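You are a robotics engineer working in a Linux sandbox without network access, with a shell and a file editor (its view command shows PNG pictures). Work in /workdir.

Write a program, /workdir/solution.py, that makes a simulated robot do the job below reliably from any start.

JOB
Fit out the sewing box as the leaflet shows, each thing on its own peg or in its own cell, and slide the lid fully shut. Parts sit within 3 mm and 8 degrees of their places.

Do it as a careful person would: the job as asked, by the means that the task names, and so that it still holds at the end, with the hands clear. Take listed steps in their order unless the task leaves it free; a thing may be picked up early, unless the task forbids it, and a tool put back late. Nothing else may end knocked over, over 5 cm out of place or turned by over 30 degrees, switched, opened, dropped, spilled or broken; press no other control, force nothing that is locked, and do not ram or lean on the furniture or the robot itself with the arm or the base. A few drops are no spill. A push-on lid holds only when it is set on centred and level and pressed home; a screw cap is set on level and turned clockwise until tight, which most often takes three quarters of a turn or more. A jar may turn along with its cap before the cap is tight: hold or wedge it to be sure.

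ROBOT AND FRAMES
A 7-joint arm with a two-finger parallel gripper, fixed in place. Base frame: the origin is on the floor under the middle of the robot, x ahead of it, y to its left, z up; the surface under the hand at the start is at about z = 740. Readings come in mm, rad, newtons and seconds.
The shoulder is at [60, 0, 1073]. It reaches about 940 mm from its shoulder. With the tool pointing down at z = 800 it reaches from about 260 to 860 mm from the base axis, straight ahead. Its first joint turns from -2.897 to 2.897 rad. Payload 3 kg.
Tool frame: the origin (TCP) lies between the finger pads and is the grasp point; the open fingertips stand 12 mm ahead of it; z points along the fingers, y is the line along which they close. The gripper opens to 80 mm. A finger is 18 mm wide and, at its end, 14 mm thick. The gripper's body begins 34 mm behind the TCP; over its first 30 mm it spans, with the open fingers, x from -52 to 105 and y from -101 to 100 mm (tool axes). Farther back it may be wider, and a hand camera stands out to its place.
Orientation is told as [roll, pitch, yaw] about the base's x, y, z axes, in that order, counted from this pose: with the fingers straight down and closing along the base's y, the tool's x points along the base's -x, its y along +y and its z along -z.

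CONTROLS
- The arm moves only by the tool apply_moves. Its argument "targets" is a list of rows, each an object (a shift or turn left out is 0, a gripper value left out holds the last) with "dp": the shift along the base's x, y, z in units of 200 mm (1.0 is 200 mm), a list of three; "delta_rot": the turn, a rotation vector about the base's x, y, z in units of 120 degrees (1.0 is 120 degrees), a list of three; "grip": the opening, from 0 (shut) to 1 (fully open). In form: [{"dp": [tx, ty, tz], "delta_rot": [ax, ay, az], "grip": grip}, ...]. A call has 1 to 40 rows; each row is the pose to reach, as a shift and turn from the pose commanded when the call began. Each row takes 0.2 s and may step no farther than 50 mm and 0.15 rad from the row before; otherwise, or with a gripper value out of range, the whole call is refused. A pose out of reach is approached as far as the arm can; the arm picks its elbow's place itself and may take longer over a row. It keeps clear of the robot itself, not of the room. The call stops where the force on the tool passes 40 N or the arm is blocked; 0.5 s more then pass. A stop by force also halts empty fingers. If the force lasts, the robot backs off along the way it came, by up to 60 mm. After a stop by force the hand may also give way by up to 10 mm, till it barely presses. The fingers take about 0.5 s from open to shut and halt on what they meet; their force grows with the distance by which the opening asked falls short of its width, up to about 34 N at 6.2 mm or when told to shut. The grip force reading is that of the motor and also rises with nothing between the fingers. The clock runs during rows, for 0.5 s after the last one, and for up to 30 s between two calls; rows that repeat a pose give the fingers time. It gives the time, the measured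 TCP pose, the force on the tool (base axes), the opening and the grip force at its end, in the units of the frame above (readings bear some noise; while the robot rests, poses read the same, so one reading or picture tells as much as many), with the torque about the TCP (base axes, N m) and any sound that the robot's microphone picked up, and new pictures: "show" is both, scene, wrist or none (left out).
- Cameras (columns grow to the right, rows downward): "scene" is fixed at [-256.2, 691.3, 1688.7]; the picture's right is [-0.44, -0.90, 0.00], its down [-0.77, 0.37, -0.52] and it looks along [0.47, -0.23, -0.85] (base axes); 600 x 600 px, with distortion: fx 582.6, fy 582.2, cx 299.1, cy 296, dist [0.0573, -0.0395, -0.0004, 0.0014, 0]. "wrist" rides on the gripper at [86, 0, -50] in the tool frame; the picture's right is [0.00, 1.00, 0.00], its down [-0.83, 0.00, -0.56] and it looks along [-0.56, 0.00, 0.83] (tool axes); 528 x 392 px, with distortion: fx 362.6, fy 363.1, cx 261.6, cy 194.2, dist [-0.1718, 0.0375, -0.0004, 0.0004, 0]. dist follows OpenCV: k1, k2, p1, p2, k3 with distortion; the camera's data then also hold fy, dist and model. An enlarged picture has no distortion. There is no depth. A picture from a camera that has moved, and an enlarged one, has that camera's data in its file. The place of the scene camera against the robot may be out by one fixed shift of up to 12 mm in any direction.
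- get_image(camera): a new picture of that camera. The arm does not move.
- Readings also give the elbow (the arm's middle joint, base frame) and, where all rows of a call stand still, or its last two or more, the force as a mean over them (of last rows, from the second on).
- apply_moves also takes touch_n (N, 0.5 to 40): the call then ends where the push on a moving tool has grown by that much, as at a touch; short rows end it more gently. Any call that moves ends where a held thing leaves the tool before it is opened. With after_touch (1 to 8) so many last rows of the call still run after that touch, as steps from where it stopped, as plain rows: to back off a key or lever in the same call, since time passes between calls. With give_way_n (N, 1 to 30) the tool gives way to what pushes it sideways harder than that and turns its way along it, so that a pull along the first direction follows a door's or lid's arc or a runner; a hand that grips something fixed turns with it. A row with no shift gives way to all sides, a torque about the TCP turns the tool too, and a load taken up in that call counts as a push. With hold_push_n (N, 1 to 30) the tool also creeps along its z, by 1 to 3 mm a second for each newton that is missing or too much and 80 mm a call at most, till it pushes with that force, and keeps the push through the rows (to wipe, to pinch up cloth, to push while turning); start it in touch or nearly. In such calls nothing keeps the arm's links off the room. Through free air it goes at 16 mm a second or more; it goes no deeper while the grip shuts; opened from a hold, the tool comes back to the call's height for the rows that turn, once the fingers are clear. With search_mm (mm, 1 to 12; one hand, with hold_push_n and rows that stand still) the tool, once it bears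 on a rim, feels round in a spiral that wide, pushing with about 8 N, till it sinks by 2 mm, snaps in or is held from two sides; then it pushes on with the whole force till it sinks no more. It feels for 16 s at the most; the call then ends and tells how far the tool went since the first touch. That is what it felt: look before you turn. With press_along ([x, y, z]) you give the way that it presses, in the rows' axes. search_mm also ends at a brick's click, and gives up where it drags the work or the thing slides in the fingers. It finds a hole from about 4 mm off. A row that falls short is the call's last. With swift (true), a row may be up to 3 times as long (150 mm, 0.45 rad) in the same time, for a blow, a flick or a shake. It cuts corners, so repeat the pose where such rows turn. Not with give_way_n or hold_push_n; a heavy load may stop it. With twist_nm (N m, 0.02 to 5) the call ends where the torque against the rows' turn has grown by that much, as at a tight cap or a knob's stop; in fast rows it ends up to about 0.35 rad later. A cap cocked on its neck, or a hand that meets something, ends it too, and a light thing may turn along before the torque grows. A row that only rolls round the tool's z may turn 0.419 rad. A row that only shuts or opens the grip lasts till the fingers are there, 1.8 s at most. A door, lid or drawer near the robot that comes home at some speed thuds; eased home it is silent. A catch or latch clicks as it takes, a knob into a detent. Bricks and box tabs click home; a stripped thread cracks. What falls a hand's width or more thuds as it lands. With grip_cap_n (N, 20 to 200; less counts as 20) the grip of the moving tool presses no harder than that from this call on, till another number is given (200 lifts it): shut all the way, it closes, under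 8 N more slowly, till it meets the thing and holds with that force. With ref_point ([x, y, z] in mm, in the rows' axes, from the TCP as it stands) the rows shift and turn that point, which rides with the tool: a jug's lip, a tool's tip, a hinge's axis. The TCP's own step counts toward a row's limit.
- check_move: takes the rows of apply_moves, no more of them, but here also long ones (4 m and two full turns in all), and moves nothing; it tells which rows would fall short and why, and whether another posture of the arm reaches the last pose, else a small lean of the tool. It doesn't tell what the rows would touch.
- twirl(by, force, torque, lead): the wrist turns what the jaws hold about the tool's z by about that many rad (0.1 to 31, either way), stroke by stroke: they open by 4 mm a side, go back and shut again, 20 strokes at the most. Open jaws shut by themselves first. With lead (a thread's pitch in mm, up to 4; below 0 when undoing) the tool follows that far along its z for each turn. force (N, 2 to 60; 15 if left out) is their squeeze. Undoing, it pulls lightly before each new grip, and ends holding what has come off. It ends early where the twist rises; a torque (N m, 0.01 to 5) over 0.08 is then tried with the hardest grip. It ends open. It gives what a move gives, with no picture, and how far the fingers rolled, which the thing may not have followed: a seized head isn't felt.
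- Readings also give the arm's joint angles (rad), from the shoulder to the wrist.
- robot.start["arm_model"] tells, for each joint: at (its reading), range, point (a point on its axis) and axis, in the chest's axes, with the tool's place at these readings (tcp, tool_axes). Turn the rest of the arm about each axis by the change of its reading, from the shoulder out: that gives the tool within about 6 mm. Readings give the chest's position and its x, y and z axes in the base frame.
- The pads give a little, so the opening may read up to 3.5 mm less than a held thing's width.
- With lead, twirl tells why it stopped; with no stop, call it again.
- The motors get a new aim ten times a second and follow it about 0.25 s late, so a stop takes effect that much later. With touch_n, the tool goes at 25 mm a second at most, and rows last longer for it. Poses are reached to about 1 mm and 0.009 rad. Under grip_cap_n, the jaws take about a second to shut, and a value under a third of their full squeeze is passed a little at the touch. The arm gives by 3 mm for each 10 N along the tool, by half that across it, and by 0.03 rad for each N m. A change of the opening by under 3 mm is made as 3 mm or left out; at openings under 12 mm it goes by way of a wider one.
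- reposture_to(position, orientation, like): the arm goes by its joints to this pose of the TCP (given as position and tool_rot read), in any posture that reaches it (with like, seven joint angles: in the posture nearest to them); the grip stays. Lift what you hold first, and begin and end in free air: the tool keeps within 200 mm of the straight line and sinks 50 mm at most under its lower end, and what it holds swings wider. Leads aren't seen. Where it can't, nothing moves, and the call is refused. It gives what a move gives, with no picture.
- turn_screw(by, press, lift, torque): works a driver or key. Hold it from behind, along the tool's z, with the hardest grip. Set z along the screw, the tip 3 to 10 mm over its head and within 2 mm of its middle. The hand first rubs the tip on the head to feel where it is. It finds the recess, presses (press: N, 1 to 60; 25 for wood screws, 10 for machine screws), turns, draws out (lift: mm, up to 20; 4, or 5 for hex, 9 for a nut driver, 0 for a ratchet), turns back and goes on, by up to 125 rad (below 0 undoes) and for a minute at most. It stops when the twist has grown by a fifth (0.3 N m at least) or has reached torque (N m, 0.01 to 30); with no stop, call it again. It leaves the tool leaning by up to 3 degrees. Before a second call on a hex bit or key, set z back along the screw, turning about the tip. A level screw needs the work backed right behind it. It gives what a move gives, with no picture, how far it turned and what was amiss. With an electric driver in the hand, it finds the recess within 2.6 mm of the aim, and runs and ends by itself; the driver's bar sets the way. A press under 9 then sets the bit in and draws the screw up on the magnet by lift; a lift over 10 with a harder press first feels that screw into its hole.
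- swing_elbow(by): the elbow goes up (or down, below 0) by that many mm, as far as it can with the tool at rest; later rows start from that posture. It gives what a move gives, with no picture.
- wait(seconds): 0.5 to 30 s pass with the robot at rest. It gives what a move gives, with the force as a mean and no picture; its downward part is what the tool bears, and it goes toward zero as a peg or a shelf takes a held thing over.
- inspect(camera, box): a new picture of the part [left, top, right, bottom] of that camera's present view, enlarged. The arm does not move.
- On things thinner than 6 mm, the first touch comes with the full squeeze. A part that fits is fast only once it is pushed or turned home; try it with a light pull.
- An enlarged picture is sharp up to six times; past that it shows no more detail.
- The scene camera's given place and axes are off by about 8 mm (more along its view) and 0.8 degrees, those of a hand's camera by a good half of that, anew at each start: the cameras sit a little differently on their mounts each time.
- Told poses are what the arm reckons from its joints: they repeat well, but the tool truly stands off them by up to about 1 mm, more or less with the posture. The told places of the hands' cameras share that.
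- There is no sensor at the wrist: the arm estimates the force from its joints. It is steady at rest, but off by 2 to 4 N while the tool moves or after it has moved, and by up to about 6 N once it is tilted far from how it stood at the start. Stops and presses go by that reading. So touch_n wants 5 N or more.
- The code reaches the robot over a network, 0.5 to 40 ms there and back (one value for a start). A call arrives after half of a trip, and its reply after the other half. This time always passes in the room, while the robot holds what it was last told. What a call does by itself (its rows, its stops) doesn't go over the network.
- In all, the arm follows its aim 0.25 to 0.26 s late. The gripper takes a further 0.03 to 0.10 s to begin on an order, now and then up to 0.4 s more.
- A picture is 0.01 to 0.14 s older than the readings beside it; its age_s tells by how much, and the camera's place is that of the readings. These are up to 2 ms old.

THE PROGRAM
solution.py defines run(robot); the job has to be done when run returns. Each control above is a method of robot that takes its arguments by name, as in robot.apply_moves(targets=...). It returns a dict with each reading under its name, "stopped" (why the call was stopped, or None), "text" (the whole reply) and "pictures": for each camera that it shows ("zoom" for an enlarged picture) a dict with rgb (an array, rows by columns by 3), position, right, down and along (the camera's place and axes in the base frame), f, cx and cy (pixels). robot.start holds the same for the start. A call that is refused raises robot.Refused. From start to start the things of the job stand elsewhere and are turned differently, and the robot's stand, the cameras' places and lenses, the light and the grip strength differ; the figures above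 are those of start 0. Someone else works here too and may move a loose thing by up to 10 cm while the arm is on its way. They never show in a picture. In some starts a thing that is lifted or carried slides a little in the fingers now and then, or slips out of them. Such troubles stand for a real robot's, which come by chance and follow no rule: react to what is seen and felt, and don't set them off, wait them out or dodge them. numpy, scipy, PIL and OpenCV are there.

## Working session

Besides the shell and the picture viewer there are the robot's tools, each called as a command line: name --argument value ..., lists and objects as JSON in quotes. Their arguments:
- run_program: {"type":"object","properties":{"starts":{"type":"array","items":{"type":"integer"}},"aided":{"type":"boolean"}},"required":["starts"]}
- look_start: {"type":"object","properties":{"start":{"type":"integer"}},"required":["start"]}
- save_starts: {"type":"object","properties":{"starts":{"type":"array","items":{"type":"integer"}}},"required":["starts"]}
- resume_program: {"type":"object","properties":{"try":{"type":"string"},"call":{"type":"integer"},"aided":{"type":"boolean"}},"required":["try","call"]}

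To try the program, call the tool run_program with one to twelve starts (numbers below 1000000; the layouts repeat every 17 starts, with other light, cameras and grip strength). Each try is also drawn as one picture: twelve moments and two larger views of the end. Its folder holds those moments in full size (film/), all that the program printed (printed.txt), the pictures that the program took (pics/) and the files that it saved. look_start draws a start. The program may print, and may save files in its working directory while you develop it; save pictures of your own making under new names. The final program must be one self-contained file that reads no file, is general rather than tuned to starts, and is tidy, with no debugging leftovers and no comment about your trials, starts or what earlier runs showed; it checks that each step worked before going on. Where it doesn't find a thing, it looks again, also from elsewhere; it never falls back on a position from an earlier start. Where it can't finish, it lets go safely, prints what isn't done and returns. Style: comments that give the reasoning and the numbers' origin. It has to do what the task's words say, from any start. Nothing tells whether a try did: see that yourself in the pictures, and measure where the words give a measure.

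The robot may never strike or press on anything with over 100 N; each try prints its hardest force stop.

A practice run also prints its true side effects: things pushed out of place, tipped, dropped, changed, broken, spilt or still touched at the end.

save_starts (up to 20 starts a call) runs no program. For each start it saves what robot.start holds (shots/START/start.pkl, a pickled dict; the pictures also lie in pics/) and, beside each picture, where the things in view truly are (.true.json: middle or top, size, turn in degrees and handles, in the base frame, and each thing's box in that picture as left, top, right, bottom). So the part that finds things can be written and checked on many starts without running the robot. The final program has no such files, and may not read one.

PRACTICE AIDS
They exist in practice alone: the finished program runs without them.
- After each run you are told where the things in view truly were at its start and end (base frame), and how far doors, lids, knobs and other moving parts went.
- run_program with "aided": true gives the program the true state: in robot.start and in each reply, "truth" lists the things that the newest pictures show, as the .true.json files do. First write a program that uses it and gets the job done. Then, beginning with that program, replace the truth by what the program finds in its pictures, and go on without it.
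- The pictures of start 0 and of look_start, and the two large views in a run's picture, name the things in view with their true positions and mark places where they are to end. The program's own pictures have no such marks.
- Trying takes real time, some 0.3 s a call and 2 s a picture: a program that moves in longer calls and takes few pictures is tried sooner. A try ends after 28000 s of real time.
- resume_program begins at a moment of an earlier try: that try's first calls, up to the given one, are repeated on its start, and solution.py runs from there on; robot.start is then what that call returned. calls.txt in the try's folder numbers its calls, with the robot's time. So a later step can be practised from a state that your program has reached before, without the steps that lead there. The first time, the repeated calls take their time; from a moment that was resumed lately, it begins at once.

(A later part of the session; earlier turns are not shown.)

```bash
cd /workdir && sed -n 1,420p src/g_job.py
```

```text
# --------------------------------------------------------------------- job

ASTRAY = 6.0        # a part that is farther than this from its place isn't on its seat


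class Place:
    """A seat on the last of some bases: the box, the block in the box, or the holder.

    Where the fingers don't fit beside a part, it is let go up to drop mm above
    its seat; guided tells that a peg or groove then leads it down.
    """

    def __init__(self, bases, seat, drop=0, guided=True):
        self.bases, self.seat, self.drop, self.guided = bases, seat, drop, guided

    @property
    def pose(self):
        return self.bases[-1].pose @ self.seat


class Fitting(Part):
    """A part that has a place of its own."""

    def __init__(self, kind, *place):
        super().__init__(kind)
        self.place = Place(*place)

    @property
    def home(self):
        return self.place.pose

    def errors(self):
        """How far it is from its place: mm and degrees, infinite if that isn't known."""
        if self.pose is None or self.place.bases[-1].pose is None:
            return np.inf, np.inf
        home = self.home
        pose = self.kind.nearest(self.pose, home)
        degrees = angle(pose[:3, 2], home[:3, 2]) if self.kind.is_round else np.degrees(norm(rotvec(home, pose)))
        return norm(self.middle - carry(home, self.shape.middle)), degrees

    def way_home(self):
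        """The level shift that would bring it over its place."""
        return (carry(self.home, self.shape.middle) - self.middle) * (1, 1, 0)

    def is_home(self):
        """Within the task's 3 mm and 8 degrees, less a little for the measuring."""
        mm, degrees = self.errors()
        return mm < 2.5 and degrees < 7

    def settle(self):
        """Once home it rests level on its seat: keep only the measured shift and heading."""
        off = inv(self.home) @ self.kind.nearest(self.pose, self.home)
        self.pose = self.home @ shift(*off[:2, 3]) @ turn(Z, heading(off[:3, 0]))


def leaflet_steps(box):
    """The parts in the leaflet's order, each with its place as the leaflet shows it.
    A divider's x points away from the tall wall at one of its ends."""
    block = Fitting(BLOCK, [box], shift(0, CELL_Y, FLOOR), 22, False)
    return [
        Fitting(LONG, [box], shift(0, LONG_Y, FLOOR)),
        *(Fitting(SHORT, [box], shift(x, CELL_Y, FLOOR) @ turn(Z, 90)) for x in (-SHORT_X, SHORT_X)),
        *(Fitting(reel, [box], shift(x, PEG_Y, FLOOR), 23.5) for reel, x in zip(REELS, PEG_XS)),
        Fitting(THIMBLE, [box], shift(POST_X, PEG_Y, POST_SEAT), 10),
        block,
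        *(Fitting(BOBBIN, [box, block], shift(*pin, BLOCK_TOP), 9.5) for pin in PINS),
        Fitting(TAPE, [box], shift(CELL_X, CELL_Y, FLOOR), 22, False),
        Fitting(CUSHION, [box], shift(-CELL_X, CELL_Y, FLOOR), 30, False),
    ]


class Job:
    def __init__(self, robot):
        self.box, self.lid, self.rack = Part(BOX), Part(LID), Part(RACK)
        self.steps = leaflet_steps(self.box)
        self.bench = Bench(robot, self.box, self.lid, [self.rack, *self.steps])
        self.arm = self.bench.arm
        self.width = 0.0            # of the held part between the pads
        self.bias = np.eye(4)       # by which the picture misplaces the held part
        self.failed = []            # tool poses that have failed for the present part
        self.parked = set()         # the parts that have been set on a free spot
        # Heights of the lid's nose over the sill, try by try: the grooves' mouth is 6 mm high, the lid 3.
        self.lid_lifts = itertools.cycle((1.7, 0.8, 2.6))

    # ---- planning

    def takes(self, part):
        """The options for taking the part from where it is; the pads need 3 mm of play each."""
        pose, kind = part.pose, part.kind
        if len(kind.alike) >= len(SPINS) and abs(pose[2, 2]) < 0.998:
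            # Spin a leaning round thing in thought so that one of the grips closes level.
            pose = pose @ turn(Z, heading(pose[2, :2]))
        # The pads need not stand square to a small lying thing: closing, they swing it round.
        swings = np.array([0, -15, 15] if part.can_roll and part.shape.radius < 20 else [0])
        poses = [nudge(pose, np.r_[0, 0, 0, 0, 0, np.radians(swing)], part.middle) @ same
                 for swing in swings for same in kind.alike]
        costs, rolls = np.repeat(abs(swings) / 3, len(kind.alike)), (0,) if kind is LID else (0, -8, 8, -16, 16)
        return Options(kind.grips, poses, costs, self.bench.obstacles(part), 6, self.failed, rolls)

    def gives(self, part, place, grips, count):
        """The options for letting the part go at count heights over a seat; the pads open by 2 mm each."""
        drops = np.r_[np.linspace(0, place.drop, count if place.drop else 1), place.drop + np.r_[0.7, 1.5, 3]]
        poses = [shift(z=drop + 0.3) @ place.pose @ same for drop in drops for same in part.kind.alike]
        costs = drops * (0.15 if place.guided else 0.5) + 6 * np.maximum(drops - place.drop, 0)
        return Options(grips, poses, np.repeat(costs, len(part.kind.alike)), self.bench.obstacles(part), 4)

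    def parks(self, part, grips, tilt):
        """The options for setting the part down on a free spot of the board, upright (tilt 0)
        or lying (90).  The camera leaves the hand no quarter turn close to the board, so a round
        part may be let go leaning, by up to half the angle at which it would topple."""
        bench, shape = self.bench, part.shape
        spots = carry(bench.board, grid(np.arange(-330, 331, 15), np.arange(-150, 151, 15), [BOARD_HEIGHT]))
        awkward = abs(span(spots) - 540) / 12
        rests = [(turn(X, -tilt), 0)] + [(turn(X, tilt), 6)] * bool(tilt)
        if part.kind.is_round:
            leans = np.arange(0, heading([shape.middle[2], shape.solids[:, 3].max()]) / 2 + 1, 15)
            rests = [(turn(Y, side * (tilt + lean)), lean / 10) for lean in leans for side in (-1, 1)]
        elif part.kind is BLOCK and tilt:
            rests += [(turn(Y, side * tilt), 0) for side in (-1, 1)]
        poses, costs = [], []
        for (rest, cost), spun in itertools.product(rests, SPINS):
            rest = part.kind.grounded(rest)
            rest = spun @ shift(*-carry(rest, shape.middle)[:2]) @ rest
            if not poses or not part.kind.is_round:
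                points = spots[:, None] + carry(rest, shape.skin[:14])
                room = distance(bench.things(part), points, 70).min(1)
                inward = (BOARD_HALF - abs(carry(inv(bench.board), points)[..., :2])).min((1, 2))
                scores = np.where((room > 6) & (inward > 5), room + np.minimum(inward, 50) - awkward, -np.inf)
            poses.append(shift(*spots[scores.argmax()] + 0.3 * Z) @ rest)
            costs.append(cost if np.isfinite(scores.max()) else np.inf)
        return Options(grips, poses, costs, bench.obstacles(part), 8, self.failed)

    def slots(self, part):
        """The places in which a divider may stand on end in the holder's free slots."""
        on_end = shift(z=SLOT_FLOOR + part.shape.solids[:, 3].max()) @ turn(Z, 90) @ turn(Y, 90)
        others = self.bench.known(part, self.rack)
        return [Place([self.rack], shift(x) @ on_end @ shift(z=-DIVIDER_HEIGHT / 2) @ twin)
                for x in SLOT_XS for twin in (np.eye(4), *part.kind.twins)
                if self.rack.pose is not None and distance(others, carry(self.rack.pose, [(x, 0, 20)]), 8) == 8]

    def plan_aside(self, part, takes):
        """A plan to stand the part on a free spot, and the place if it needs one for that.
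        Upside down, or lying in a tight spot, it may have to be laid down first.  A flat divider
        offers only its long edges, and held so it can only be stood on end, in the holder."""
        grips = part.kind.grips
        upright, lying = (Plan(takes, self.parks(part, grips, tilt)) for tilt in (0, 90))
        choices = [(upright.cost, upright, None), (lying.cost + (100 if part in self.parked else 12), lying, None)]
        if np.isinf(upright.cost) and part.kind in (LONG, SHORT) and abs(part.pose[2, 0]) < 0.7:
            for slot in self.slots(part):
                plan = Plan(takes, self.gives(part, slot, grips, 1))
                choices.append((plan.cost, plan, slot))
        return min(choices, key=lambda choice: choice[0])[1:]

    def choose(self, part):
        """A plan for the part's next move, and the place where that ends (None for a free spot)."""
        takes, gives = self.takes(part), self.gives(part, part.place, part.kind.grips, 9)
        direct, ideal = Plan(takes, gives), Plan(gives)
        # Setting it down on the way is a second move, worth it only for a much better plan.
        if direct.cost > ideal.cost + 9:
            aside, place = self.plan_aside(part, takes)
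            if aside.cost + ideal.cost < direct.cost:
                return aside, place
        return direct, part.place

    # ---- handling

    def grasp(self, part, plan, views):
        """Grip the part; False if it has moved since the views or isn't held as planned."""
        arm, bench, width = self.arm, self.bench, plan.grip.width
        relative = inv(part.pose) @ plan.tools[0]
        opening = width + 6 + 2 * np.clip(plan.rooms[0] - 3, 0, 4)
        if bench.travel(shift(z=50) @ plan.tools[0], opening):
            view, cover = bench.snap(), bench.cover(part)
            pose = refine(part.shape, part.pose, [view] + views, spread_of(0.5, 15 / part.shape.radius), cover)
            in_sight = view.sees(carry(pose, part.kind.core), cover).mean() > 0.5
            if in_sight and likeness(part.kind, pose, [view], cover) < 0.2:
                return False
            tool = pose @ relative
            arm.go(shift(z=45) @ tool)
            if arm.feel(tool) or norm(arm.pose[:3, 3] - tool[:3, 3]) < 1.5:
                arm.grip(0)
                # The pads give, so the opening reads up to 3.5 mm under the width.
                if max(1, width - 4.5) < arm.opening < width + 2:
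                    planned = inv(plan.grip.pose)
                    bench.held, bench.hold = part, inv(arm.pose) @ tool @ planned
                    bench.hold[1, 3] = planned[1, 3]        # the pads have centred it
                    self.width, self.bias, arm.load = width, np.eye(4), arm.opening
                    return True
                arm.grip(opening)
            arm.rise(50)
        self.failed.append(plan.tools[0])
        return False

    def let_go(self, opening):
        bench = self.bench
        bench.held.pose, bench.held = self.arm.pose @ bench.hold, None
        self.arm.grip(opening)
        self.arm.rise(50)

    @contextlib.contextmanager
    def carrying(self):
        """A part that slips out on the way is looked for under where the hand then was."""
        try:
            yield
        except Dropped:
            self.let_go(0)

    def transfer(self, part, views, plan, place):
        if self.grasp(part, plan, views):
            with self.carrying():
                self.arm.rise(45)
                if place:
                    self.set_in(part, place, plan.tools[-1])
                else:
                    self.set_down(part, plan)

    def measure_hold(self, view):
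        """See how the part sits in the fingers.  One view tells distance poorly, so the part is taken
        to slide only as gravity pulls it, to pivot between the pads, or to rock on a narrow flange.
        The greater changes are tried while there is doubt, and have to fit clearly better."""
        bench, fits = self.bench, []
        part, axes, pads = bench.held, view.tool[:3, :3], carry(view.tool, (0, 0, TIP - 5))
        along = np.c_[np.cross(axes[:, 1], Z), axes[:, 1], Z]
        changes = [(0.6, 0, 0, 1), (4, 0, 0, 0.8)] + [(2, 0, pivot, 0.7) for pivot in (-8, 8, -16, 16, -24, 24)]
        changes += [(2, rock, 0, 0.7) for rock in (-6, 6, -12, 12) if part.kind.is_round]
        for mm, rock, pivot, handicap in changes:
            if (rock or pivot) and best_of(fits)[0] > SURE:
                break
            start = nudge(part.pose @ self.bias, np.r_[0, 0, 0, axes @ np.radians([rock, pivot, 0])], pads)
            # The lid's knob sits square between the pads, more exactly than the picture could tell.
            askew = 0.02 if part is self.lid else 2.5 if rock else 0.5
            degrees = askew, mm * min(1.7, 120 / part.shape.radius), askew
            spread = spread_of((0.3, 0.3, mm), degrees, along, axes, part.middle - pads)
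            pose = refine(part.shape, start, [view], spread)
            fits.append((handicap * likeness(part.kind, pose, [view], held=True), pose @ inv(self.bias)))
        score, pose = best_of(fits)
        if score > 0.15:
            part.pose = pose
            if part.kind is TAPE:       # closing, the pads may have rolled it
                align_tab(part, [view])
            bench.hold = inv(view.tool) @ part.pose
        return score

    def carry_to(self, tool):
        """Take the held part there and measure it in the fingers; gives the view."""
        self.bench.travel(tool)
        view = self.bench.snap()
        self.measure_hold(view)
        return view

    def aim_at(self, part, place, tool):
        """Hold the part over its place until one picture from there has measured both.
        Gives the plan for letting it go, or None."""
        bench, doubtful = self.bench, list(place.bases)
        for _ in range(4):
            foot = carry(tool @ bench.hold, part.shape.skin)[:, 2].min()
            view = self.carry_to(shift(z=self.box.pose[2, 3] + RIM + 13 - foot) @ tool)
            lost = [base for base in place.bases if not bench.track(base, [view]) and base in doubtful]
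            for base in lost:
                doubtful.remove(base)
                bench.relocate(base)
            gives = self.gives(part, place, [Grip(inv(bench.hold), self.width)], 30)
            gives.prefer(tool)
            plan = Plan(gives)
            if np.isinf(plan.cost):
                break
            tool = plan.tools[0]
            if not lost and norm((tool - view.tool)[:2, 3]) < 10 and norm(rotvec(view.tool, tool)) < 0.3:
                return plan
        return None

    def lower_divider(self, part, goal):
        """A divider has 0.5 mm of play at each end.  So it is dipped in at the tall wall
        first, laid against that wall, and only then levelled and led down into its ribs."""
        arm, home = self.arm, part.home
        end, dip = part.shape.solids[:, 0].min(), 2 * (part.kind is LONG)
        way = []
        for x, z, degrees in ((2, 60, dip), (2, 40, dip), (-1, 40, dip), (-1, 37, dip / 3), (-0.5, 30, 0)):
            change = shift(end + x, 0, z) @ turn(Y, -degrees) @ shift(-end)
            way += route(way[-1] if way else arm.aim, home @ change @ inv(home) @ goal, 2.5 if z < 60 else 10)
        # The bevels need some push to guide it; it is down when it meets the floor.
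        if arm.follow(way, touch_n=12):
            arm.feel(shift(z=-2) @ goal, touch=12)
        return arm.pose[2, 3] < goal[2, 3] + 8

    def set_in(self, part, place, tool):
        """Aim the held part by a picture and lower it by feel.  If it strikes something twice,
        it is tried a little to each side; a divider has no room for that."""
        arm, in_grooves = self.arm, part.kind in (LONG, SHORT) and place is part.place
        for aside in [(0, 0)] * 2 + [(0, 1.2), (0, -1.2), (1.2, 0), (-1.2, 0)] * (not in_grooves):
            plan = self.aim_at(part, place, tool)
            if plan is None:
                break
            tool = plan.tools[0]
            goal = shift(*aside) @ tool
            arm.go(raised(goal, arm.aim[2, 3]))
            if (self.lower_divider(part, goal) if in_grooves
                    else arm.feel(goal, 25) or arm.pose[2, 3] < goal[2, 3] + 1.5):
                self.let_go(self.width + 4 + 2 * np.clip(plan.rooms[0] - 3, 0, 3))
                part.pose = place.pose
                return
        self.set_down(part)

    def set_down(self, part, plan=None):
        """Set the held part on a free spot, to be taken again from there."""
        arm, bench = self.arm, self.bench
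        for _ in range(3):
            for tilt in (0, 90):
                if plan is None or np.isinf(plan.cost):
                    plan = Plan(self.parks(part, [Grip(inv(bench.hold), self.width)], tilt))
            if np.isinf(plan.cost):
                break
            planned = plan.tools[-1]
            goal = planned @ inv(plan.grip.pose)
            self.carry_to(shift(z=25 + part.shape.radius / 3) @ planned)
            tool = part.kind.nearest(goal, planned @ bench.hold) @ inv(bench.hold)
            if not arm.stalled:
                arm.feel(raised(tool, arm.aim[2, 3]), 0)
                # 12 N level a divider that has pivoted between the pads.
                arm.feel(shift(z=-0.8) @ tool, touch=12)
            if not arm.stalled:
                self.let_go(self.width + 12)
                self.parked.add(part)
                return
            self.failed.append(planned)
            plan = None
        raise Stuck(f"there is no way to set the {part.kind.name} down")

    def drag(self, part, way):
        """Move a part along under the shut fingertips, which press 2.5 mm (about 8 N) into it.
        Where they have to lean they bear on one edge, along which a lying part rolls
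        as far as along the board.  False if the hand has no room."""
        arm, bench, shape = self.arm, self.bench, part.shape
        enter, leave = shape.spans(shape.middle[None], part.pose[2:3, :3], 0)
        top, base = (leave[leave > enter].max() - 2.5) * Z, shift(*part.middle) @ turn(Z, heading(way))
        leans, closings = (range(-30, 31, 15), (90, 270)) if part.can_roll else ([0], range(0, 360, 15))
        tips = [Grip(base @ turn(Y, lean) @ pinch(top, closing, tilt, 0, 0).pose @ shift(9 * np.sign(tilt)),
                     0, 0 if part.can_roll else abs(tilt))
                for lean, tilt, closing in itertools.product(leans, (0, -15, 15, -30, 30, -50, 50), closings)]
        plan = Plan(*(Options(tips, [pose], 0, bench.obstacles(part), 0) for pose in (np.eye(4), shift(*way))))
        if np.isinf(plan.cost):
            return False
        edge = plan.tools[0][:3, 1]
        roll = edge * np.sign(edge @ way) * norm(way) / 2 * part.can_roll
        start, end = shift(*-roll) @ plan.tools[0], shift(*roll) @ plan.tools[1]
        if bench.travel(shift(z=35) @ start, 0) and arm.feel(shift(z=4) @ start):
            arm.follow(route(arm.aim, start, 1) + route(start, end, 2) + [end] * 2)
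            part.pose = shift(*way) @ part.pose
        arm.rise(50)
        return True

    def drag_apart(self, part, wanted):
        """Drag a part 15 mm toward where the wanted one could be taken; tells whether it did.
        A lying one goes the way that it rolls, any other one toward the robot if that will do."""
        bench, pose, middle = self.bench, part.pose, part.middle
        headings = (heading(pose[:3, 2]) + np.array([90, -90]) if part.can_roll
                    else bearing(middle) + np.array([180, 135, -135, 90, -90, 45, -45, 0]))
        for mm, degrees in itertools.product((15, 30, 45), headings):
            way = carry(turn(Z, degrees), mm * X)
            part.pose = shift(*way) @ pose
            # It has to end clear of other things, and on the same side of the board's edge.
            level = np.ptp(distance(bench.ground, np.array([middle + way / 2, middle + 1.5 * way]), 30)) < 1
            free = level and distance(bench.things(part), carry(part.pose, part.shape.skin), 3).min() > 2
            helps = free and np.isfinite(self.choose(wanted)[0].cost)
            part.pose = pose
            if helps and self.drag(part, 15 * unit(way)):
                return True
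        return False

    def make_room(self, part):
        """Free a part that the hand can't get at, by moving it or a loose neighbour; False if none can be."""
        def gap(other):
            return distance([part], carry(other.pose, other.shape.skin), 100).min()

        bench, (mm, degrees) = self.bench, part.errors()
        if mm < 20 and degrees < 7 and not part.place.guided:       # it is down in its own cell
            return self.drag(part, part.way_home())
        if self.drag_apart(part, part):
            return True
        loose = [other for other in bench.known(part) if other in self.steps and not other.is_home()]
        for other in sorted(loose, key=gap):
            if gap(other) < 60 and (views := bench.locate(other)):
                plan, place = self.plan_aside(other, self.takes(other))
                if np.isfinite(plan.cost):
                    self.transfer(other, views, plan, place)
                elif not self.drag_apart(other, part):
                    continue
                bench.locate(other)
                return True
        return False

    def is_seated(self, part, views):
        """Whether the views show the part down on its seat; if so, its pose is measured.  It is half
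        hidden there, so a fit that keeps it on the seat counts unless a free one is clearly better."""
        bench, cover, before = self.bench, self.bench.cover(part), part.pose
        mm, starts = (0.6, [(0, 0)]) if part.place.guided else (2.5, [(0, 0), (5, 0), (-5, 0), (0, 5), (0, -5)])
        spread = spread_of((mm, mm, 0.4), (0.3, 0.3, mm))
        poses = [refine(part.shape, part.home @ shift(*start), views, spread, cover) for start in starts]
        score, part.pose = best_of((likeness(part.kind, pose, views, cover), pose) for pose in poses)
        # An empty seat gives a likeness under 0.1.
        if score > 0.17:
            rivals = [bench.fit(part, views)] + (bench.find(part, views, part.middle, 25) if score < 0.6 else [])
            if score > 0.8 * best_of(rivals)[0]:
                return True
            part.pose = best_of(rivals)[1]
            if part.is_home():
                part.settle()
                return True
        part.pose = before
        return False

    def check_seat(self, part):
        views = self.bench.look_at_part(part, part.home)
        self.bench.follow_bases(part.place.bases, views)
        return self.is_seated(part, views)

    def install(self, part):
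        """Move the part until a look shows it in its place; False if that doesn't come about."""
        bench, self.failed = self.bench, []
        needed = {SHORT: LONG, BOBBIN: BLOCK}.get(part.kind)      # what holds it has to be in first
```

```bash
cd /workdir && sed -n 420,620p src/g_job.py
```

```text
        needed = {SHORT: LONG, BOBBIN: BLOCK}.get(part.kind)      # what holds it has to be in first
        if any(other.kind is needed and other.errors()[0] > ASTRAY for other in self.steps):
            return False
        self.arm.swing_elbow(300)       # left to itself, it drifts to one side
        # A part that nothing guides may bounce aside; the worse it has, the more drags that is worth.
        worth = iter(() if part.place.guided else (1.6, 1.9, 2.5, 2.5))
        for _ in range(14):
            if part.pose is not None and norm(part.way_home()) < 20 and self.check_seat(part):
                if norm(part.way_home()) > next(worth, np.inf) and self.drag(part, part.way_home()):
                    continue
                if part.is_home():
                    return True
            views = bench.locate(part)
            if not views:       # it may have fallen into its place, where little of it shows
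                return self.check_seat(part) and part.is_home()
            if part.is_home():
                part.settle()
                return True
            # Where the tape's tab doesn't show, it will on a free spot.
            hidden = part.kind is TAPE and not bench.find_tab(part, views) and part not in self.parked
            plan, place = self.plan_aside(part, self.takes(part)) if hidden else self.choose(part)
            if np.isfinite(plan.cost):
                self.transfer(part, views, plan, place)
            elif part.errors()[0] < ASTRAY or not self.make_room(part):
                return False
        return False

    def recheck(self):
        """Before the lid goes on: see that no part was put out of place by a later one."""
        bench = self.bench
        views = bench.look_at(carry(self.box.pose, [(0, 0, FLOOR)]), 220, bench.cover(), 3)
        bench.follow_bases([self.box], views)
        for part in self.steps:
            if not (part.is_home() and self.is_seated(part, views) and part.is_home()):
                self.install(part)

    # ---- the lid

    def lid_pose(self, depth, lift=0.5):
        """The lid with its nose so far into the grooves, and so high over the sill."""
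        return self.box.pose @ shift(MOUTH_X + LID_HALF - depth, 0, SILL + lift)

    def lid_depth(self):
        """How far the lid is in its grooves; 0 if it is elsewhere."""
        start = self.lid_pose(0)
        x, y, z = carry(inv(start) @ self.lid.pose, (KNOB_X, 0, 0))
        return KNOB_X - x if np.hypot(y, z) < 4 and norm(rotvec(start, self.lid.pose)) < 0.1 else 0

    def lid_at(self, depth):
        return Options(LID.grips, [self.lid_pose(depth)], 0, self.bench.obstacles(self.lid), 6)

    def tare_lid(self):
        """The lid's nose is out of the picture, 16 cm from the knob, where the fit's least
        bias would be millimetres.  So learn that bias while the held lid still lies flat."""
        bench, pose = self.bench, self.arm.pose @ self.bench.hold
        flat = shift(*pose[:2, 3], self.box.pose[2, 3]) @ turn(Z, heading(pose[:3, 0]))
        if abs(pose[2, 3] - flat[2, 3]) < 2.5 and norm(rotvec(pose, flat)) < 0.03:
            pose = flat
        view = bench.snap()
        self.measure_hold(view)
        self.bias = inv(pose) @ self.lid.pose
        bench.hold = inv(view.tool) @ pose

    def draw_lid_out(self):
        """If the held lid's nose is in the grooves, pull it out lengthwise: lifting would lift the box."""
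        arm, pose = self.arm, self.arm.pose @ self.bench.hold
        x, y, z = carry(inv(self.lid_pose(0)) @ pose, (-LID_HALF, 0, 0))
        if x < 8 - LID_HALF and abs(y) < 12 and -25 < z < 7 and angle(pose[:3, 0], self.box.pose[:3, 0]) < 25:
            arm.follow(route(arm.aim, shift(*(12 - LID_HALF - x) * pose[:3, 0]) @ arm.aim, 4), touch_n=20)

    def enter_lid(self, watch):
        """Lead the held lid half way into its grooves; False if it doesn't go in.  If its nose misses,
        the light box is shoved along without a force that could be felt, so the fixed camera watches."""
        arm, bench, lift = self.arm, self.bench, next(self.lid_lifts)
        self.carry_to(self.lid_pose(-20, 25) @ inv(bench.hold))
        earlier, watch = watch, bench.clear_watch()
        if arm.stalled or norm(bench.box_shift(earlier, watch)) > 3:
            return False
        tool = self.lid_pose(-10, lift) @ inv(bench.hold)
        arm.go(raised(tool, arm.aim[2, 3]))
        arm.feel(tool)
        # The hand's own small error of angle tells at the nose too: make up for it.
        nose = carry(bench.hold, (-LID_HALF, 0, 0))
        amends = shift(*carry(tool, nose) - carry(arm.pose, nose))
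        # The mouth narrows from 6 mm to 4, so the nose is laid on the sill once it is in.
        for stage in ([(-8, lift), (4, lift), (8, lift - 1.8)], [(20, lift - 1.8)], [(40, lift - 1.5)]):
            tools = [arm.aim] + [amends @ self.lid_pose(*step) @ inv(bench.hold) for step in stage]
            arm.follow([pose for a, b in itertools.pairwise(tools) for pose in route(a, b, 2)], touch_n=15)
            self.lid.pose = arm.pose @ bench.hold
            shove = bench.box_shift(watch, bench.watch_box())
            if self.lid_depth() - norm(shove) < min(stage[-1][0] - 5, 25):
                bench.move(self.box, shift(*shove) @ self.box.pose)
                return False
        arm.follow(route(arm.aim, self.lid_pose(130) @ inv(bench.hold), 5), touch_n=20)
        return True

    def push_lid(self):
        """Push the lid home with one finger behind the knob, so that only its own weight
        rubs in the grooves.  3 mm more than the way needs move the box, not the lid.
        Tells whether the finger got behind the knob."""
        arm, play = self.arm, 4
        plan = Plan(self.takes(self.lid), self.lid_at(GROOVE_LENGTH + play + 3))
        if np.isinf(plan.cost):
            raise Stuck("the lid's knob is out of reach")
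        start, end = plan.tools
        self.bench.travel(shift(z=25) @ start, plan.grip.width + 2 * play)
        if behind := arm.feel(start):
            arm.feel(end, 20, 20)
            arm.go(shift(*play * self.box.pose[:3, 0]) @ arm.aim, 2)
            self.lid.pose = self.lid_pose(GROOVE_LENGTH)
        arm.rise(50)
        return behind

    def fetch_lid(self, views):
        """Bring the lid into its grooves.  If it leans on something, or doesn't go in, lay it flat for a new try."""
        bench, lid, watch = self.bench, self.lid, None
        if lid.middle[2] < self.box.pose[2, 3] + 18:
            bench.relocate(self.box)
            watch = bench.clear_watch()
        ends = self.takes(lid), self.lid_at(-20), self.lid_at(130)
        plan = Plan(*ends)
        if watch is None or np.isinf(plan.cost):
            parks, watch = self.parks(lid, LID.grips, 0), None
            plan = Plan(*ends, parks) if np.isfinite(plan.cost) else Plan(ends[0], parks)
        if np.isinf(plan.cost):
            raise Stuck("the lid can't be brought to its grooves")
        if self.grasp(lid, plan, views):
            with self.carrying():
                if watch:
                    self.tare_lid()
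                    self.arm.rise(45)
                    if self.enter_lid(watch):
                        self.let_go(self.width + 12)
                        return
                self.draw_lid_out()
                self.arm.rise(45)
                self.set_down(lid, None if watch else plan)

    def shut_lid(self):
        """Move the lid until a look shows it shut; False if that doesn't come about."""
        self.failed, pushed_from = [], np.inf
        for _ in range(14):
            views = self.bench.locate(self.lid)
            if not views:
                return False
            if np.isfinite(pushed_from):
                self.bench.follow_bases([self.box], views)
            depth = self.lid_depth()
            if depth > GROOVE_LENGTH - 1.2:
                return True
            # A lid that a push hasn't moved is against a stop, and more would only shove the box.
            # The depth can read 2 mm short; past the end wall's face, 4 mm before it, only the end is left.
            if abs(depth - pushed_from) < 1.5:
                return depth > GROOVE_LENGTH - 3.5
            if depth == 0:
                self.fetch_lid(views)
            elif self.push_lid():
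                pushed_from = depth
        return False

    # ---- the whole

    def work(self):
        """Do all steps; tells whether the lid is shut.  It stays off while a part is seen to be astray."""
        self.bench.take_stock()
        for part in self.steps:
            self.install(part)
        self.recheck()
        return not any(ASTRAY < part.errors()[0] < np.inf for part in self.steps) and self.shut_lid()

    def retire(self):
        """Put down what is still held, and take the hand clear."""
        arm, bench = self.arm, self.bench
        with self.carrying():
            if bench.held:
                with contextlib.suppress(Stuck):
                    self.set_down(bench.held)
            if bench.held:
                arm.feel(shift(z=TABLE - arm.aim[2, 3]) @ arm.aim)
                self.let_go(OPEN)
        arm.go(raised(arm.aim, TABLE + 220))


def run(robot):
    job, shut = Job(robot), False
    try:
        shut = job.work()
    except (Stuck, robot.Refused) as trouble:
        print("Stopped:", trouble)
    with contextlib.suppress(robot.Refused):
        job.retire()
    undone = [f"the {part.kind.name} is not seen in its place" for part in job.steps if not part.is_home()]
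    undone += ["the lid is not shut"] * (not shut)
    print("Not done: " + "; ".join(undone) if undone else "Done: all parts are in place and the lid is shut.")
```

```bash
cd /workdir && cat src/d_things.py
```

```text
# ------------------------------------------------------------------ things

def stances(*rests):
    """Turns in which a thing may rest, from (roll, pitch, sweep, count): rolled so about x,
    pitched about y, and then turned to count headings over sweep degrees."""
    return [turn(Z, sweep * i / count) @ turn(Y, pitch) @ turn(X, roll)
            for roll, pitch, sweep, count in rests for i in range(count)]


def half_turn(axis, z=0.0):
    return shift(z=z) @ turn(axis, 180) @ shift(z=-z)


class Grip:
    """A way to hold a thing: the tool's pose in the thing's frame, the width
    between the pads, and a cost that grows as the hold gets less sure."""

    def __init__(self, pose, width, cost=0.0, least=None):
        self.pose, self.width, self.cost = pose, width, cost
        # The pads give, so the opening reads up to 3.5 mm under the width.
        self.least = max(1, width - 4.5) if least is None else least


def pinch(point, closing, tilt, width, cost):
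    """The grip with the middle of the fingertips at a point, closing along that
    heading (0 is the thing's y) and tilted so far about the closing line."""
    return Grip(shift(*point) @ turn(Z, closing) @ turn(Y, tilt) @ DOWN @ shift(z=-TIP), width, cost)


def barrel_grips(width, low, high, tilts, closings=(0,), at=(0, 0)):
    """Grips across a round body that is about that wide from low to high."""
    grips, heights = [], np.arange(low + 0.25, high, 0.5)
    axis = np.c_[np.tile(at, (len(heights), 1)), heights]
    for tilt, closing, depth in itertools.product(tilts, closings, (3.5, 5, 7, 10, 14)):
        grip = pinch((*at, high - depth if abs(tilt) < 90 else low + depth), closing, tilt, width, 0)
        x, _, z = carry(inv(grip.pose), axis).T
        on_pad = 0.5 * ((abs(x) < 9) & (z < TIP) & (z > TIP - 18)).sum()
        if on_pad >= 3:
            grip.cost = 24 / min(on_pad, 12) - 2
            grips.append(grip)
    return grips


def waist_grips(width, waist, offsets, tilts):
    """Grips across a lying round body, at its waist or so far off it; the fingertips reach past its axis."""
    return [Grip(shift(z=waist + offset) @ turn(Y, side * tilt) @ DOWN @ shift(z=past - TIP),
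                 width, 12 / past - 1.5 + offset / 3)
            for offset, tilt, side, past in itertools.product(offsets, tilts, (-1, 1), (2, 4, 7))]


def end_grips(radius, height):
    """Grips on the two flat ends of a spool, to get a lying one out of a tight spot."""
    return [Grip(shift(radius - depth, 0, height / 2) @ turn(Y, 90) @ turn(Z, 90) @ DOWN @ shift(z=-TIP),
                 height, 24 / depth) for depth in (4, 6, 9, 13)]


def divider_grips(half, offsets, ribs=()):
    """By its faces from above, or at a top corner if it stands on end.
    Lying flat it offers only its long edges, or a pair of ribs."""
    grips = [pinch((x, 0, DIVIDER_HEIGHT - depth), closing, tilt, 5, abs(x) / 8 + 14 / depth - 1)
             for x in offsets for depth in (9, 14) for closing in (0, 180) for tilt in range(-45, 46, 15)]
    for end, side, tilt in itertools.product((-1, 1), (-1, 1), (35, 45, 55)):
        grips.append(pinch((end * (half - 16), 0, 20), 90 - 90 * side, end * side * tilt, 5, half / 10))
    for x, side, closing, tilt, past in itertools.product(
            np.linspace(-0.7, 0.7, 7) * half, (-1, 1), (0, 180), (-50, -45, -40, -20, 0, 20, 40, 45, 50), (1.6, 5)):
        # The pads' corner leads, past the plate's middle; at 1.6 mm it stays clear of what the plate lies on.
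        flat = turn(X, 90 * side) @ shift(z=-DIVIDER_HEIGHT / 2)
        grip = pinch((x, 0, 9 * abs(np.sin(np.radians(tilt))) - past), closing, tilt, 0, 0)
        grips.append(Grip(inv(flat) @ grip.pose, DIVIDER_HEIGHT, 9 - past + abs(x) / 25))
    for x, side, tilt in itertools.product(ribs, (-1, 1), (35, 40, 45, 50, 60, 75, 90, 105, 120)):
        # The pads' corner leads; it stays 1 mm clear of the plate.
        point = x, -3.5 - 9 * abs(np.cos(np.radians(tilt))), 24 if tilt <= 50 else 17
        grips.append(pinch(point, 90 * side, -side * tilt, 13.5, 6))
    return grips


def block_grips():
    """Its cell leaves no room beside it, so it is best held by two of its pins.
    Tumbled, it is taken near an edge: across, from any side, or by its faces between the pins."""
    grips = []
    for flip, tilt in itertools.product((0, 180), (-30, -15, 0, 15, 30)):
        for depth in (5, 7, 10):
            z, cost = PIN_TOP - depth, 24 / depth - 2
            grips += [pinch((0, y, z), 90 + flip, tilt, 36.2, cost + 0.5) for y in (-19, 19)]
            grips += [pinch((x, 0, z), flip, tilt, 43.2, cost + 0.5) for x in (-15.5, 15.5)]
        grips += [pinch((0, 0, 8), closing + flip, tilt, width, 0) for closing, width in ((90, 56), (0, 66))]
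    for closing, half, width in ((0, 28, 66), (90, 33, 56), (180, 28, 66), (270, 33, 56)):
        ends = carry(turn(Z, closing), [(side * (half - 12), 0, BLOCK_TOP / 2) for side in (1, -1)])
        grips += [pinch(ends[int(tilt < 0)], closing, tilt, width, 2) for tilt in range(-165, 181, 15)]
        on_edge = shift(*ends[0]) @ turn(Z, closing) @ turn(Y, 90)
        grips += [Grip(on_edge @ pinch((0, 0, 0), flip, tilt, 0, 0).pose, BLOCK_TOP, 3)
                  for flip in (90, 270) for tilt in (-20, 0, 20)]
    return grips


class Kind:
    """What a sort of thing looks like, how it may rest and how it may be held.

    rests: the stances that a search tries; the first is the usual one.
    wobble: how far (degrees, about its own axes) it may be from the nearest of them.
    twins: half turns that only its small details tell from the true pose.
    alike: turns that make no difference to it.
    above: the height from which on it has its colour.
    """

    def __init__(self, name, shape, colour, rests, wobble=7, twins=(), alike=(), above=0, grips=()):
        self.name, self.shape, self.colour, self.all_grips = name, shape, colour, grips
        self.wobble, self.twins, self.alike = wobble, twins, list(alike) or [np.eye(4)]
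        self.core = shape.core[shape.core[:, 2] > above][:40]
        self.stances = [self.grounded(stance) for stance in stances(*rests)]
        self.usual = rests[0][3]
        self.is_round = self.usual == 1
        # For each stance a point near the middle, then a dozen more to test for colour.
        anchor = self.core[norm(self.core - self.core.mean(0), axis=1).argmin()]
        self.probes = np.array([carry(stance, np.vstack([anchor, self.core[:12]])) for stance in self.stances])

    @cached_property
    def grips(self):
        """Those of its grips at which the open hand is clear of the thing itself."""
        itself = [Thing(self.shape, np.eye(4))]
        return [grip for grip in self.all_grips if clearance(itself, grip.pose[None], grip.width + 6)[0] > 0.3]

    def grounded(self, stance):
        points = np.vstack([self.shape.edges[:, :3], self.shape.skin])
        return shift(z=-carry(stance, points)[:, 2].min()) @ stance

    def nearest(self, pose, other):
        """Of the poses that look like this one, the one turned least from the other.
        So the block's pins keep their order, and the hand makes no needless turn."""
        return min((pose @ same for same in self.alike), key=lambda p: norm(rotvec(other, p)))


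UPRIGHT, LEANING = (0, 0, 0, 1), (20, 0, 360, 8)
SPOOL_RESTS = [UPRIGHT, LEANING, (44, 0, 360, 12), (70, 0, 360, 12), (90, 0, 180, 12)]
SPINS = stances((0, 0, 360, 24))
TILTS, STEEP_TILTS = [-45, -30, -22, -15, -7, 0, 7, 15, 22, 30, 45], [52, 60, 68, 75, 80, 85, 90]


def spool_kind(name, colour, flange, thread, height, lip, bore):
    either_end = SPINS + [spin @ half_turn(Y, height / 2) for spin in SPINS]
    grips = (barrel_grips(2 * flange, 0, height, TILTS) + end_grips(flange, height)
             + waist_grips(2 * flange, height / 2, (0, height / 3), STEEP_TILTS))
    return Kind(name, spool_shape(flange, thread, height, lip, bore), colour, SPOOL_RESTS,
                alike=either_end, grips=grips)


DIVIDER_TURNS = [half_turn(axis, DIVIDER_HEIGHT / 2) for axis in (X, Y, Z)]
BOX = Kind("box", box_shape(), "brown", [(0, 0, 180, 60)], (0.1, 0.1, 1.5), [half_turn(Z)], above=20)
RACK = Kind("divider holder", rack_shape(), "wood", [(0, 0, 180, 45)], (1, 1, 2))
# The knob is off the lid's middle: only pads before and behind it keep the nose from sinking.
LID = Kind("lid", lid_shape(), "brown",
           [(0, 0, 360, 120), (0, -12, 360, 60), (0, 12, 360, 60), (-22, 0, 360, 60), (22, 0, 360, 60)],
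           (4, 3, 1.5), above=3,
           grips=barrel_grips(23.8, 11.4, 22.1, range(-30, 31, 15), (90, 270), (KNOB_X, 0)))
LONG = Kind("long divider", divider_shape(LONG_HALF, (-SHORT_X, SHORT_X)), "wood",
            [(0, 0, 180, 72), (-90, 0, 180, 72), (-45, 0, 360, 120),
             *((roll, pitch, 360, 120) for roll in (0, -60, -90, -120) for pitch in (9, 18))],
            (6, 2, 1.5), DIVIDER_TURNS,
            grips=divider_grips(LONG_HALF, (0, -18, 18), (-SHORT_X, SHORT_X)))
SHORT = Kind("short divider", divider_shape(SHORT_HALF, ()), "wood",
             [(0, 0, 180, 36), (90, 0, 180, 30), (0, 90, 180, 18), (60, 0, 360, 36), (30, 0, 360, 36),
              *((roll, pitch, 360, 36) for roll in (0, 60, 90, 120) for pitch in (22, 45))], (8, 4, 4),
             alike=[np.eye(4)] + DIVIDER_TURNS, grips=divider_grips(SHORT_HALF, (0, -12, 12)))
# Tumbled, the block may rest on a side, on its pins, or (at 132 degrees) on two pins and an edge.
BLOCK = Kind("bobbin block", block_shape(), "wood",
             [(0, 0, 180, 30), (180, 0, 180, 18),
              *((*tilts, 360, 36) for tilt in (20, 42, 65, 90, 112, 132, 156) for tilts in ((tilt, 0), (0, tilt)))], 4,
             alike=[np.eye(4), half_turn(Z)], grips=block_grips())
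REELS = [spool_kind(f"{colour} reel", colour, 12.95, 12.1, 34, 2, 3.9)
         for colour in ("pink", "orange", "green", "purple")]
BOBBIN = spool_kind("bobbin", "cream", 10.1, 9.3, 11.7, 1, 3.1)
THIMBLE = Kind("thimble", thimble_shape(), "brass", [UPRIGHT, LEANING, (86, 0, 360, 24), (180, 0, 0, 1)], 7,
               [half_turn(X, 10.4)], SPINS, grips=barrel_grips(16.5, 1, 17, TILTS + list(range(135, 226, 15)))
               + waist_grips(16.5, 10, (0, 4, 8), STEEP_TILTS + [105]))
# The pads keep 30 degrees away from the tape's tab, which is at its x.
TAPE = Kind("tape measure", tape_shape(), "yellow", [UPRIGHT, LEANING, (90, 0, 180, 12)],
            grips=barrel_grips(50, 3, 15, (-45, -30, -15, -7, 0, 7, 15, 30, 45), np.r_[-60:61:10, 120:241:10]))
TAB = Shape(0.6).brick((24.8, 28), (-2.8, 2.8), (5.2, 12.8))
CUSHION = Kind("pincushion", cushion_shape(), "red", [UPRIGHT, LEANING, (90, 0, 360, 16)], above=17,
               alike=stances((0, 0, 360, 36)), grips=barrel_grips(49.6, 0, 13.7, TILTS))


class Thing:
    def __init__(self, shape, pose):
        self.shape, self.pose = shape, pose

    @property
    def middle(self):
        return carry(self.pose, self.shape.middle)


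def distance(things, points, most):
    """How far each point is from the nearest of the things, up to most."""
    flat = points.reshape(-1, 3)
    gaps, low, high = np.full(len(flat), float(most)), flat.min(0), flat.max(0)
    for thing in things:
        if norm(np.clip(thing.middle, low, high) - thing.middle) < thing.shape.radius + most:
            gaps = np.minimum(gaps, thing.shape.distance(carry(inv(thing.pose), flat), most))
    return gaps.reshape(points.shape[:-1])


class Part(Thing):
    """A thing of a known kind; its pose is None while it is not found."""

    def __init__(self, kind):
        super().__init__(kind.shape, None)
        self.kind = kind

    @property
    def can_roll(self):
        return self.kind.is_round and abs(self.pose[2, 2]) < 0.25


# --------------------------------------------------------------- searching

# A true thing has a likeness of 0.4 to 0.8; chance fits mostly stay under 0.3.
LIKELY, SURE = 0.3, 0.42


def likeness(kind, pose, views, cover=(), held=False):
    """From 0 to 1, how well the views bear out such a thing at this pose: its edges are there, its colour
    fills it, and that colour ends at its contour.  Of a held thing the coloured part may be out of the picture."""
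    edges, inside, outside = [], [np.ones(4 * held)], []
    for m in match_all(views, kind.shape, pose, cover, 1.0):
        # Edges of a rare direction count for more, or any two parallel lines would do.
        ways = np.rint(np.angle(m.normals @ [1, 1j]) * 4 / np.pi).astype(int) % 4
        shares = np.bincount(ways)[ways] ** -0.5
        weights = m.support() / m.view.camera.clarity
        edges.append(weights * shares / shares.mean())
        mask, core = m.view.mask(kind.colour), carry(pose, kind.core)
        inside.append(sample(mask, m.view.project(core[m.view.sees(core, cover)])) / 255)
        outside.append(1 - sample(mask, m.pixels + m.outward * (2 + m.scale))[m.outward.any(1)] / 255)
    if not edges:
        return 0.0
    edges, inside, outside = map(np.concatenate, (edges, inside, outside))
    if len(inside) < 4 or len(outside) < 5:
        return 0.0
    return edges.sum() / (len(edges) + 10) * min(1.0, inside.mean() / 0.8) * (0.45 + 0.55 * outside.mean())


def could_rest(shape, pose, others):
    """Whether a thing at this pose is neither inside the others nor in mid-air, give or take a fit's error."""
    points = carry(pose, shape.edges[:, :3])
    borne = points[:, 2].min() < TABLE + BOARD_HEIGHT + 5 or distance(others, points - 4 * Z, 2).min() < 1
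    return borne and (distance(others, points, 1) < -1.5).mean() < 0.1


def align_tab(tape, views):
    """Turn the tape measure's pose by up to 20 degrees, to where the views that face its tab show that best."""
    def fit(pose):
        matches = match_all(facing, TAB, pose, [tape], 1.0)
        return sum(m.support().sum() for m in matches) / (20 + sum(m.count for m in matches))

    facing = [view for view in views if abs(heading(carry(inv(tape.pose), view.eye) - TAB.middle)) < 80]
    tape.pose = max((tape.pose @ turn(Z, degrees) for degrees in sorted(range(-20, 21), key=abs)), key=fit)


def propose(kind, count, view, level, allowed, cover):
    """Rough poses, with scores, where one view shows something like this kind resting
    at the given level in one of its first count stances; allowed(points) limits where."""
    mask, shape, probes = view.mask(kind.colour), kind.shape, kind.probes[:count]
    scale = view.scale(view.meet(view.centre[None], level)[0])
    size = 2 * round(4 * scale) + 1
    seeds = cv2.morphologyEx(mask, cv2.MORPH_OPEN, np.ones((3, 3)))
    seeds = (cv2.morphologyEx(seeds, cv2.MORPH_CLOSE, np.ones((size, size))) > 128) & view.valid
    stride = max(1, round(0.8 * shape.step * scale))
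    pixels = np.argwhere(seeds[::stride, ::stride])[:, ::-1] * stride
    if not len(pixels):
        return []
    points = view.meet(pixels, level + shape.middle[2])
    keep = allowed(points)
    pixels = pixels[keep][view.sees(points[keep], cover)]

    def flat(offsets):
        return np.rint(offsets).astype(int) @ [1, mask.shape[1]]

    # Within a small tile of the picture, a moved thing is just a moved outline.
    tiles, found = (pixels // (64 * max(1, scale))) @ [1, 100], []
    for tile in np.unique(tiles):
        spots = pixels[tiles == tile]
        origin = spots.mean(0)
        anchors = view.meet(np.tile(origin, (count, 1)), level + probes[:, 0, 2:])
        moves = anchors - probes[:, 0]
        offsets = flat(view.project(probes[:, 1:] + moves[:, None]) - origin)
        filled = mask.take(flat(spots)[:, None] + offsets[:, None], mode="clip").mean(2) / 255
        for i in np.nonzero(filled.max(1) > 0.7)[0]:
            pose, good = shift(*moves[i]) @ kind.stances[i], filled[i] > 0.7
            sight = unit((view.eye - carry(pose, shape.middle)) @ pose[:3, :3])
            starts, ends = view.project(carry(pose, shape.sketch(tuple(np.rint(8 * sight)))))
            ways = unit(ends - starts) @ [1, 1j]
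            grain = view.grain.take(flat(spots[good])[:, None] + flat(starts - origin), mode="clip")
            score = filled[i, good] * np.maximum(-(grain * ways.conj() ** 2).real, 0).mean(1)
            best = view.meet(spots[good][[score.argmax()]], anchors[i, 2])[0]
            found.append((score.max(), shift(*(best - anchors[i])) @ pose, view))
    return found


def best_variant(kind, pose, views, cover):
    """Of the pose, its twins and the nearest plain rest, the one that fits best,
    with its likeness.  The less likely ones have to fit clearly better, and one that
    couldn't rest so counts for less; of the lid that isn't known, as the box's shape has no grooves."""
    shape, poses = kind.shape, [pose]
    if kind is LONG:
        # Its long edges fit as well when it is slid along them.
        slid = [pose @ shift(x) @ ends for x in np.arange(-40, 40, 2) for ends in (np.eye(4), half_turn(Z))]
        best = max(slid, key=lambda p: likeness(kind, p, views[:2], cover))
        poses = [refine(shape, best, views, spread_of(1, (2, 0.5, 0.5), about=best[:3, :3]), cover)]
    poses += [refine(shape, poses[0] @ twin, views, spread_of(0.8, 30 / shape.radius), cover) for twin in kind.twins]
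    score, pose = max(((likeness(kind, p, views, cover) * (0.9 if p[2, 2] < -0.5 else 1), p) for p in poses),
                      key=lambda pair: pair[0])
    up = pose[2, :3]
    rest = min((np.sign(up[2] + 1e-9) * Z, unit([up[0], up[1], 0])), key=lambda axis: angle(axis, up))
    if angle(rest, up) < 20:
        lean = unit(np.cross(pose[:3, :3] @ rest, Z)) * np.radians(angle(rest, up))
        level = nudge(pose, np.r_[0, 0, 0, lean], carry(pose, shape.middle))
        level = refine(shape, level, views, spread_of(1, (0.02, 0.02, 60 / shape.radius)), cover)
        if (level_score := likeness(kind, level, views, cover)) > 0.93 * score:
            score, pose = max(score, level_score), level
    return score * (1 if kind is LID or could_rest(shape, pose, cover) else 0.6), pose


def search(kind, views, levels, allowed, cover=(), wanted=1):
    """Poses of things of this kind in the views, as (likeness, pose), best first.
    The unusual stances are tried only if the usual ones leave a doubt."""
    shape, found = kind.shape, []
    for count in sorted({kind.usual, len(kind.stances)}):
        rough = [guess for view in views for level in levels
                 for guess in propose(kind, count, view, level, allowed, cover)]
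        rough.sort(key=lambda guess: -guess[0])
        tried = []
        for score, pose, view in rough:
            if len(tried) == 4 * (len(levels) + wanted) or score < 0.4 * rough[0][0]:
                break
            middle = carry(pose, shape.middle)
            near = [other for other in tried if norm(carry(other, shape.middle) - middle) < 0.6 * shape.radius]
            sure = [other for like, other in found if like > SURE]
            if (len(near) >= 3 or any(norm(rotvec(other, pose)) < 0.05 for other in near)
                    or any(norm(carry(other, shape.middle) - middle) < 0.6 * shape.radius for other in sure)):
                continue
            tried.append(pose)
            seeing = [v for v in views if v.sees(carry(pose, kind.core), cover).mean() > 0.4]
            seeing = sorted(seeing, key=lambda v: (v is not view, -v.scale(middle)))[:4]
            # One view leaves the distance open: the thing may stand a board's height lower.
            sight = unit(middle - view.eye)
            across = unit(np.cross(sight, view.pose[:3, 0]))
            axes = np.c_[across, np.cross(sight, across), sight]
            pose = refine(shape, pose, seeing, spread_of((1.5, 1.5, 6), kind.wobble, axes, pose[:3, :3]), cover)
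            if (distance(cover, carry(pose, kind.core), 1) < 0).mean() < 0.3 \
                    and likeness(kind, pose, seeing, cover) > LIKELY / 2:
                found = distinct(kind, found + [best_variant(kind, pose, seeing, cover)])
            if sum(like > SURE for like, _ in found) >= wanted:
                return found
    return found


def distinct(kind, found):
    """The finds, best first, without those that overlap a better one."""
    kept = []
    for score, pose in sorted(found, key=lambda pair: -pair[0]):
        others = [Thing(kind.shape, other) for _, other in kept]
        if (distance(others, carry(pose, kind.core), 3) < 2).mean() < 0.2:
            kept.append((score, pose))
    return kept


def plan_points(views, colours, z, least_area):
    """Points of the level z in big patches that most views show in these colours."""
    share = sum(view.from_above(np.maximum.reduce([view.mask(c) for c in colours]), z).astype(np.float32)
                for view in views)
    seen = sum(view.from_above(np.full_like(view.valid, 255, np.uint8), z).astype(np.float32) for view in views)
    patches = cv2.morphologyEx(np.uint8(share > 0.6 * seen + 1), cv2.MORPH_OPEN, np.ones((5, 5)))
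    _, labels, stats, _ = cv2.connectedComponentsWithStats(patches)
    big = stats[:, cv2.CC_STAT_AREA] * PLAN_STEP ** 2 > least_area
    return np.argwhere(big[labels] & (labels > 0))[:, ::-1] * PLAN_STEP - PLAN_HALF


def find_board(views, top):
    """The blue board's pose, with y away from the robot; None if too little shows."""
    points = plan_points(views, ["deep blue"], top, 12000)
    if len(points) * PLAN_STEP ** 2 < 60000:
        return None
    middle, sides, degrees = cv2.minAreaRect(np.float32(points))
    pose = shift(*middle, top - BOARD_HEIGHT) @ turn(Z, degrees + 90 * (sides[0] < sides[1]))
    return pose @ turn(Z, 180 * (pose[:2, 1] @ middle < 0))


def find_clutter(views, board):
    """Coloured heaps far bigger than any part, as 20 mm posts 60 mm high."""
    points = plan_points(views, ["pink", "yellow", "red", "green", "purple"], board[2, 3] + 30, 4000)
    clutter = Shape(1)
    for x, y in np.unique(points // 20, axis=0) * 20:
        clutter.solid((x, x + 20), (y, y + 20), (0, 60))
    return [Thing(clutter, shift(z=board[2, 3]))] if len(points) else []


def find_leaflet(views, board):
    """The leaflet behind the board, from points of its print that two views share.
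    It leans back by 30 degrees and is 420 x 310 mm; all under it counts as solid."""
    sift, points = cv2.SIFT_create(contrastThreshold=0.01), [np.zeros((0, 3))]
    marks = [(view, *sift.detectAndCompute(view.rgb, np.uint8(view.valid))) for view in views]
    for (a, a_keys, a_codes), (b, b_keys, b_codes) in itertools.combinations(marks, 2):
        pairs = cv2.BFMatcher(crossCheck=True).match(a_codes, b_codes)
        u = unit(a.meet(np.array([a_keys[p.queryIdx].pt for p in pairs]), 0) - a.eye)
        v = unit(b.meet(np.array([b_keys[p.trainIdx].pt for p in pairs]), 0) - b.eye)
        normal = np.cross(u, v)
        reach = (np.cross(b.eye - a.eye, v) * normal).sum(1) / (normal ** 2).sum(1)
        points.append((a.eye + u * reach[:, None])[(abs(unit(normal) @ (b.eye - a.eye)) < 1.2) & (reach > 50)])
    points = carry(inv(board), np.vstack(points))
    points = points[(points[:, 2] > 15) & (points[:, 1] > BOARD_HALF[1])]
    faces = [turn(Z, yaw) @ shift(y=foot) @ turn(X, -30)
             for yaw, foot in grid(np.arange(-25, 25, 0.5), np.arange(BOARD_HALF[1], 400, 2))]
    hits = [(abs(carry(inv(face), points)[:, 1]) < 2.5).sum() for face in faces]
    if max(hits) < 10:
        return []
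    face = board @ faces[np.argmax(hits)]
    # Its pale ends hardly show, but the two dark sides of the box in its last panel do.
    sides = grid([73.5, 177.5], [0], np.arange(25, 76, 5))

    def darkness(x, view):
        points = carry(face @ shift(x), sides)
        left, on, right = (sample(view.tones[..., 1], view.project(points + off * face[:3, 0]))
                           for off in (-7, 0, 7))
        return (np.minimum(left, right) - on)[view.sees(points)].sum()

    x = max(np.arange(-250, 250, 1.5), key=lambda x: sum(darkness(x, view) for view in views))
    return [Thing(Shape(1).solid((-212, 212), (-2, 150), (0, 315)), face @ shift(x))]
```

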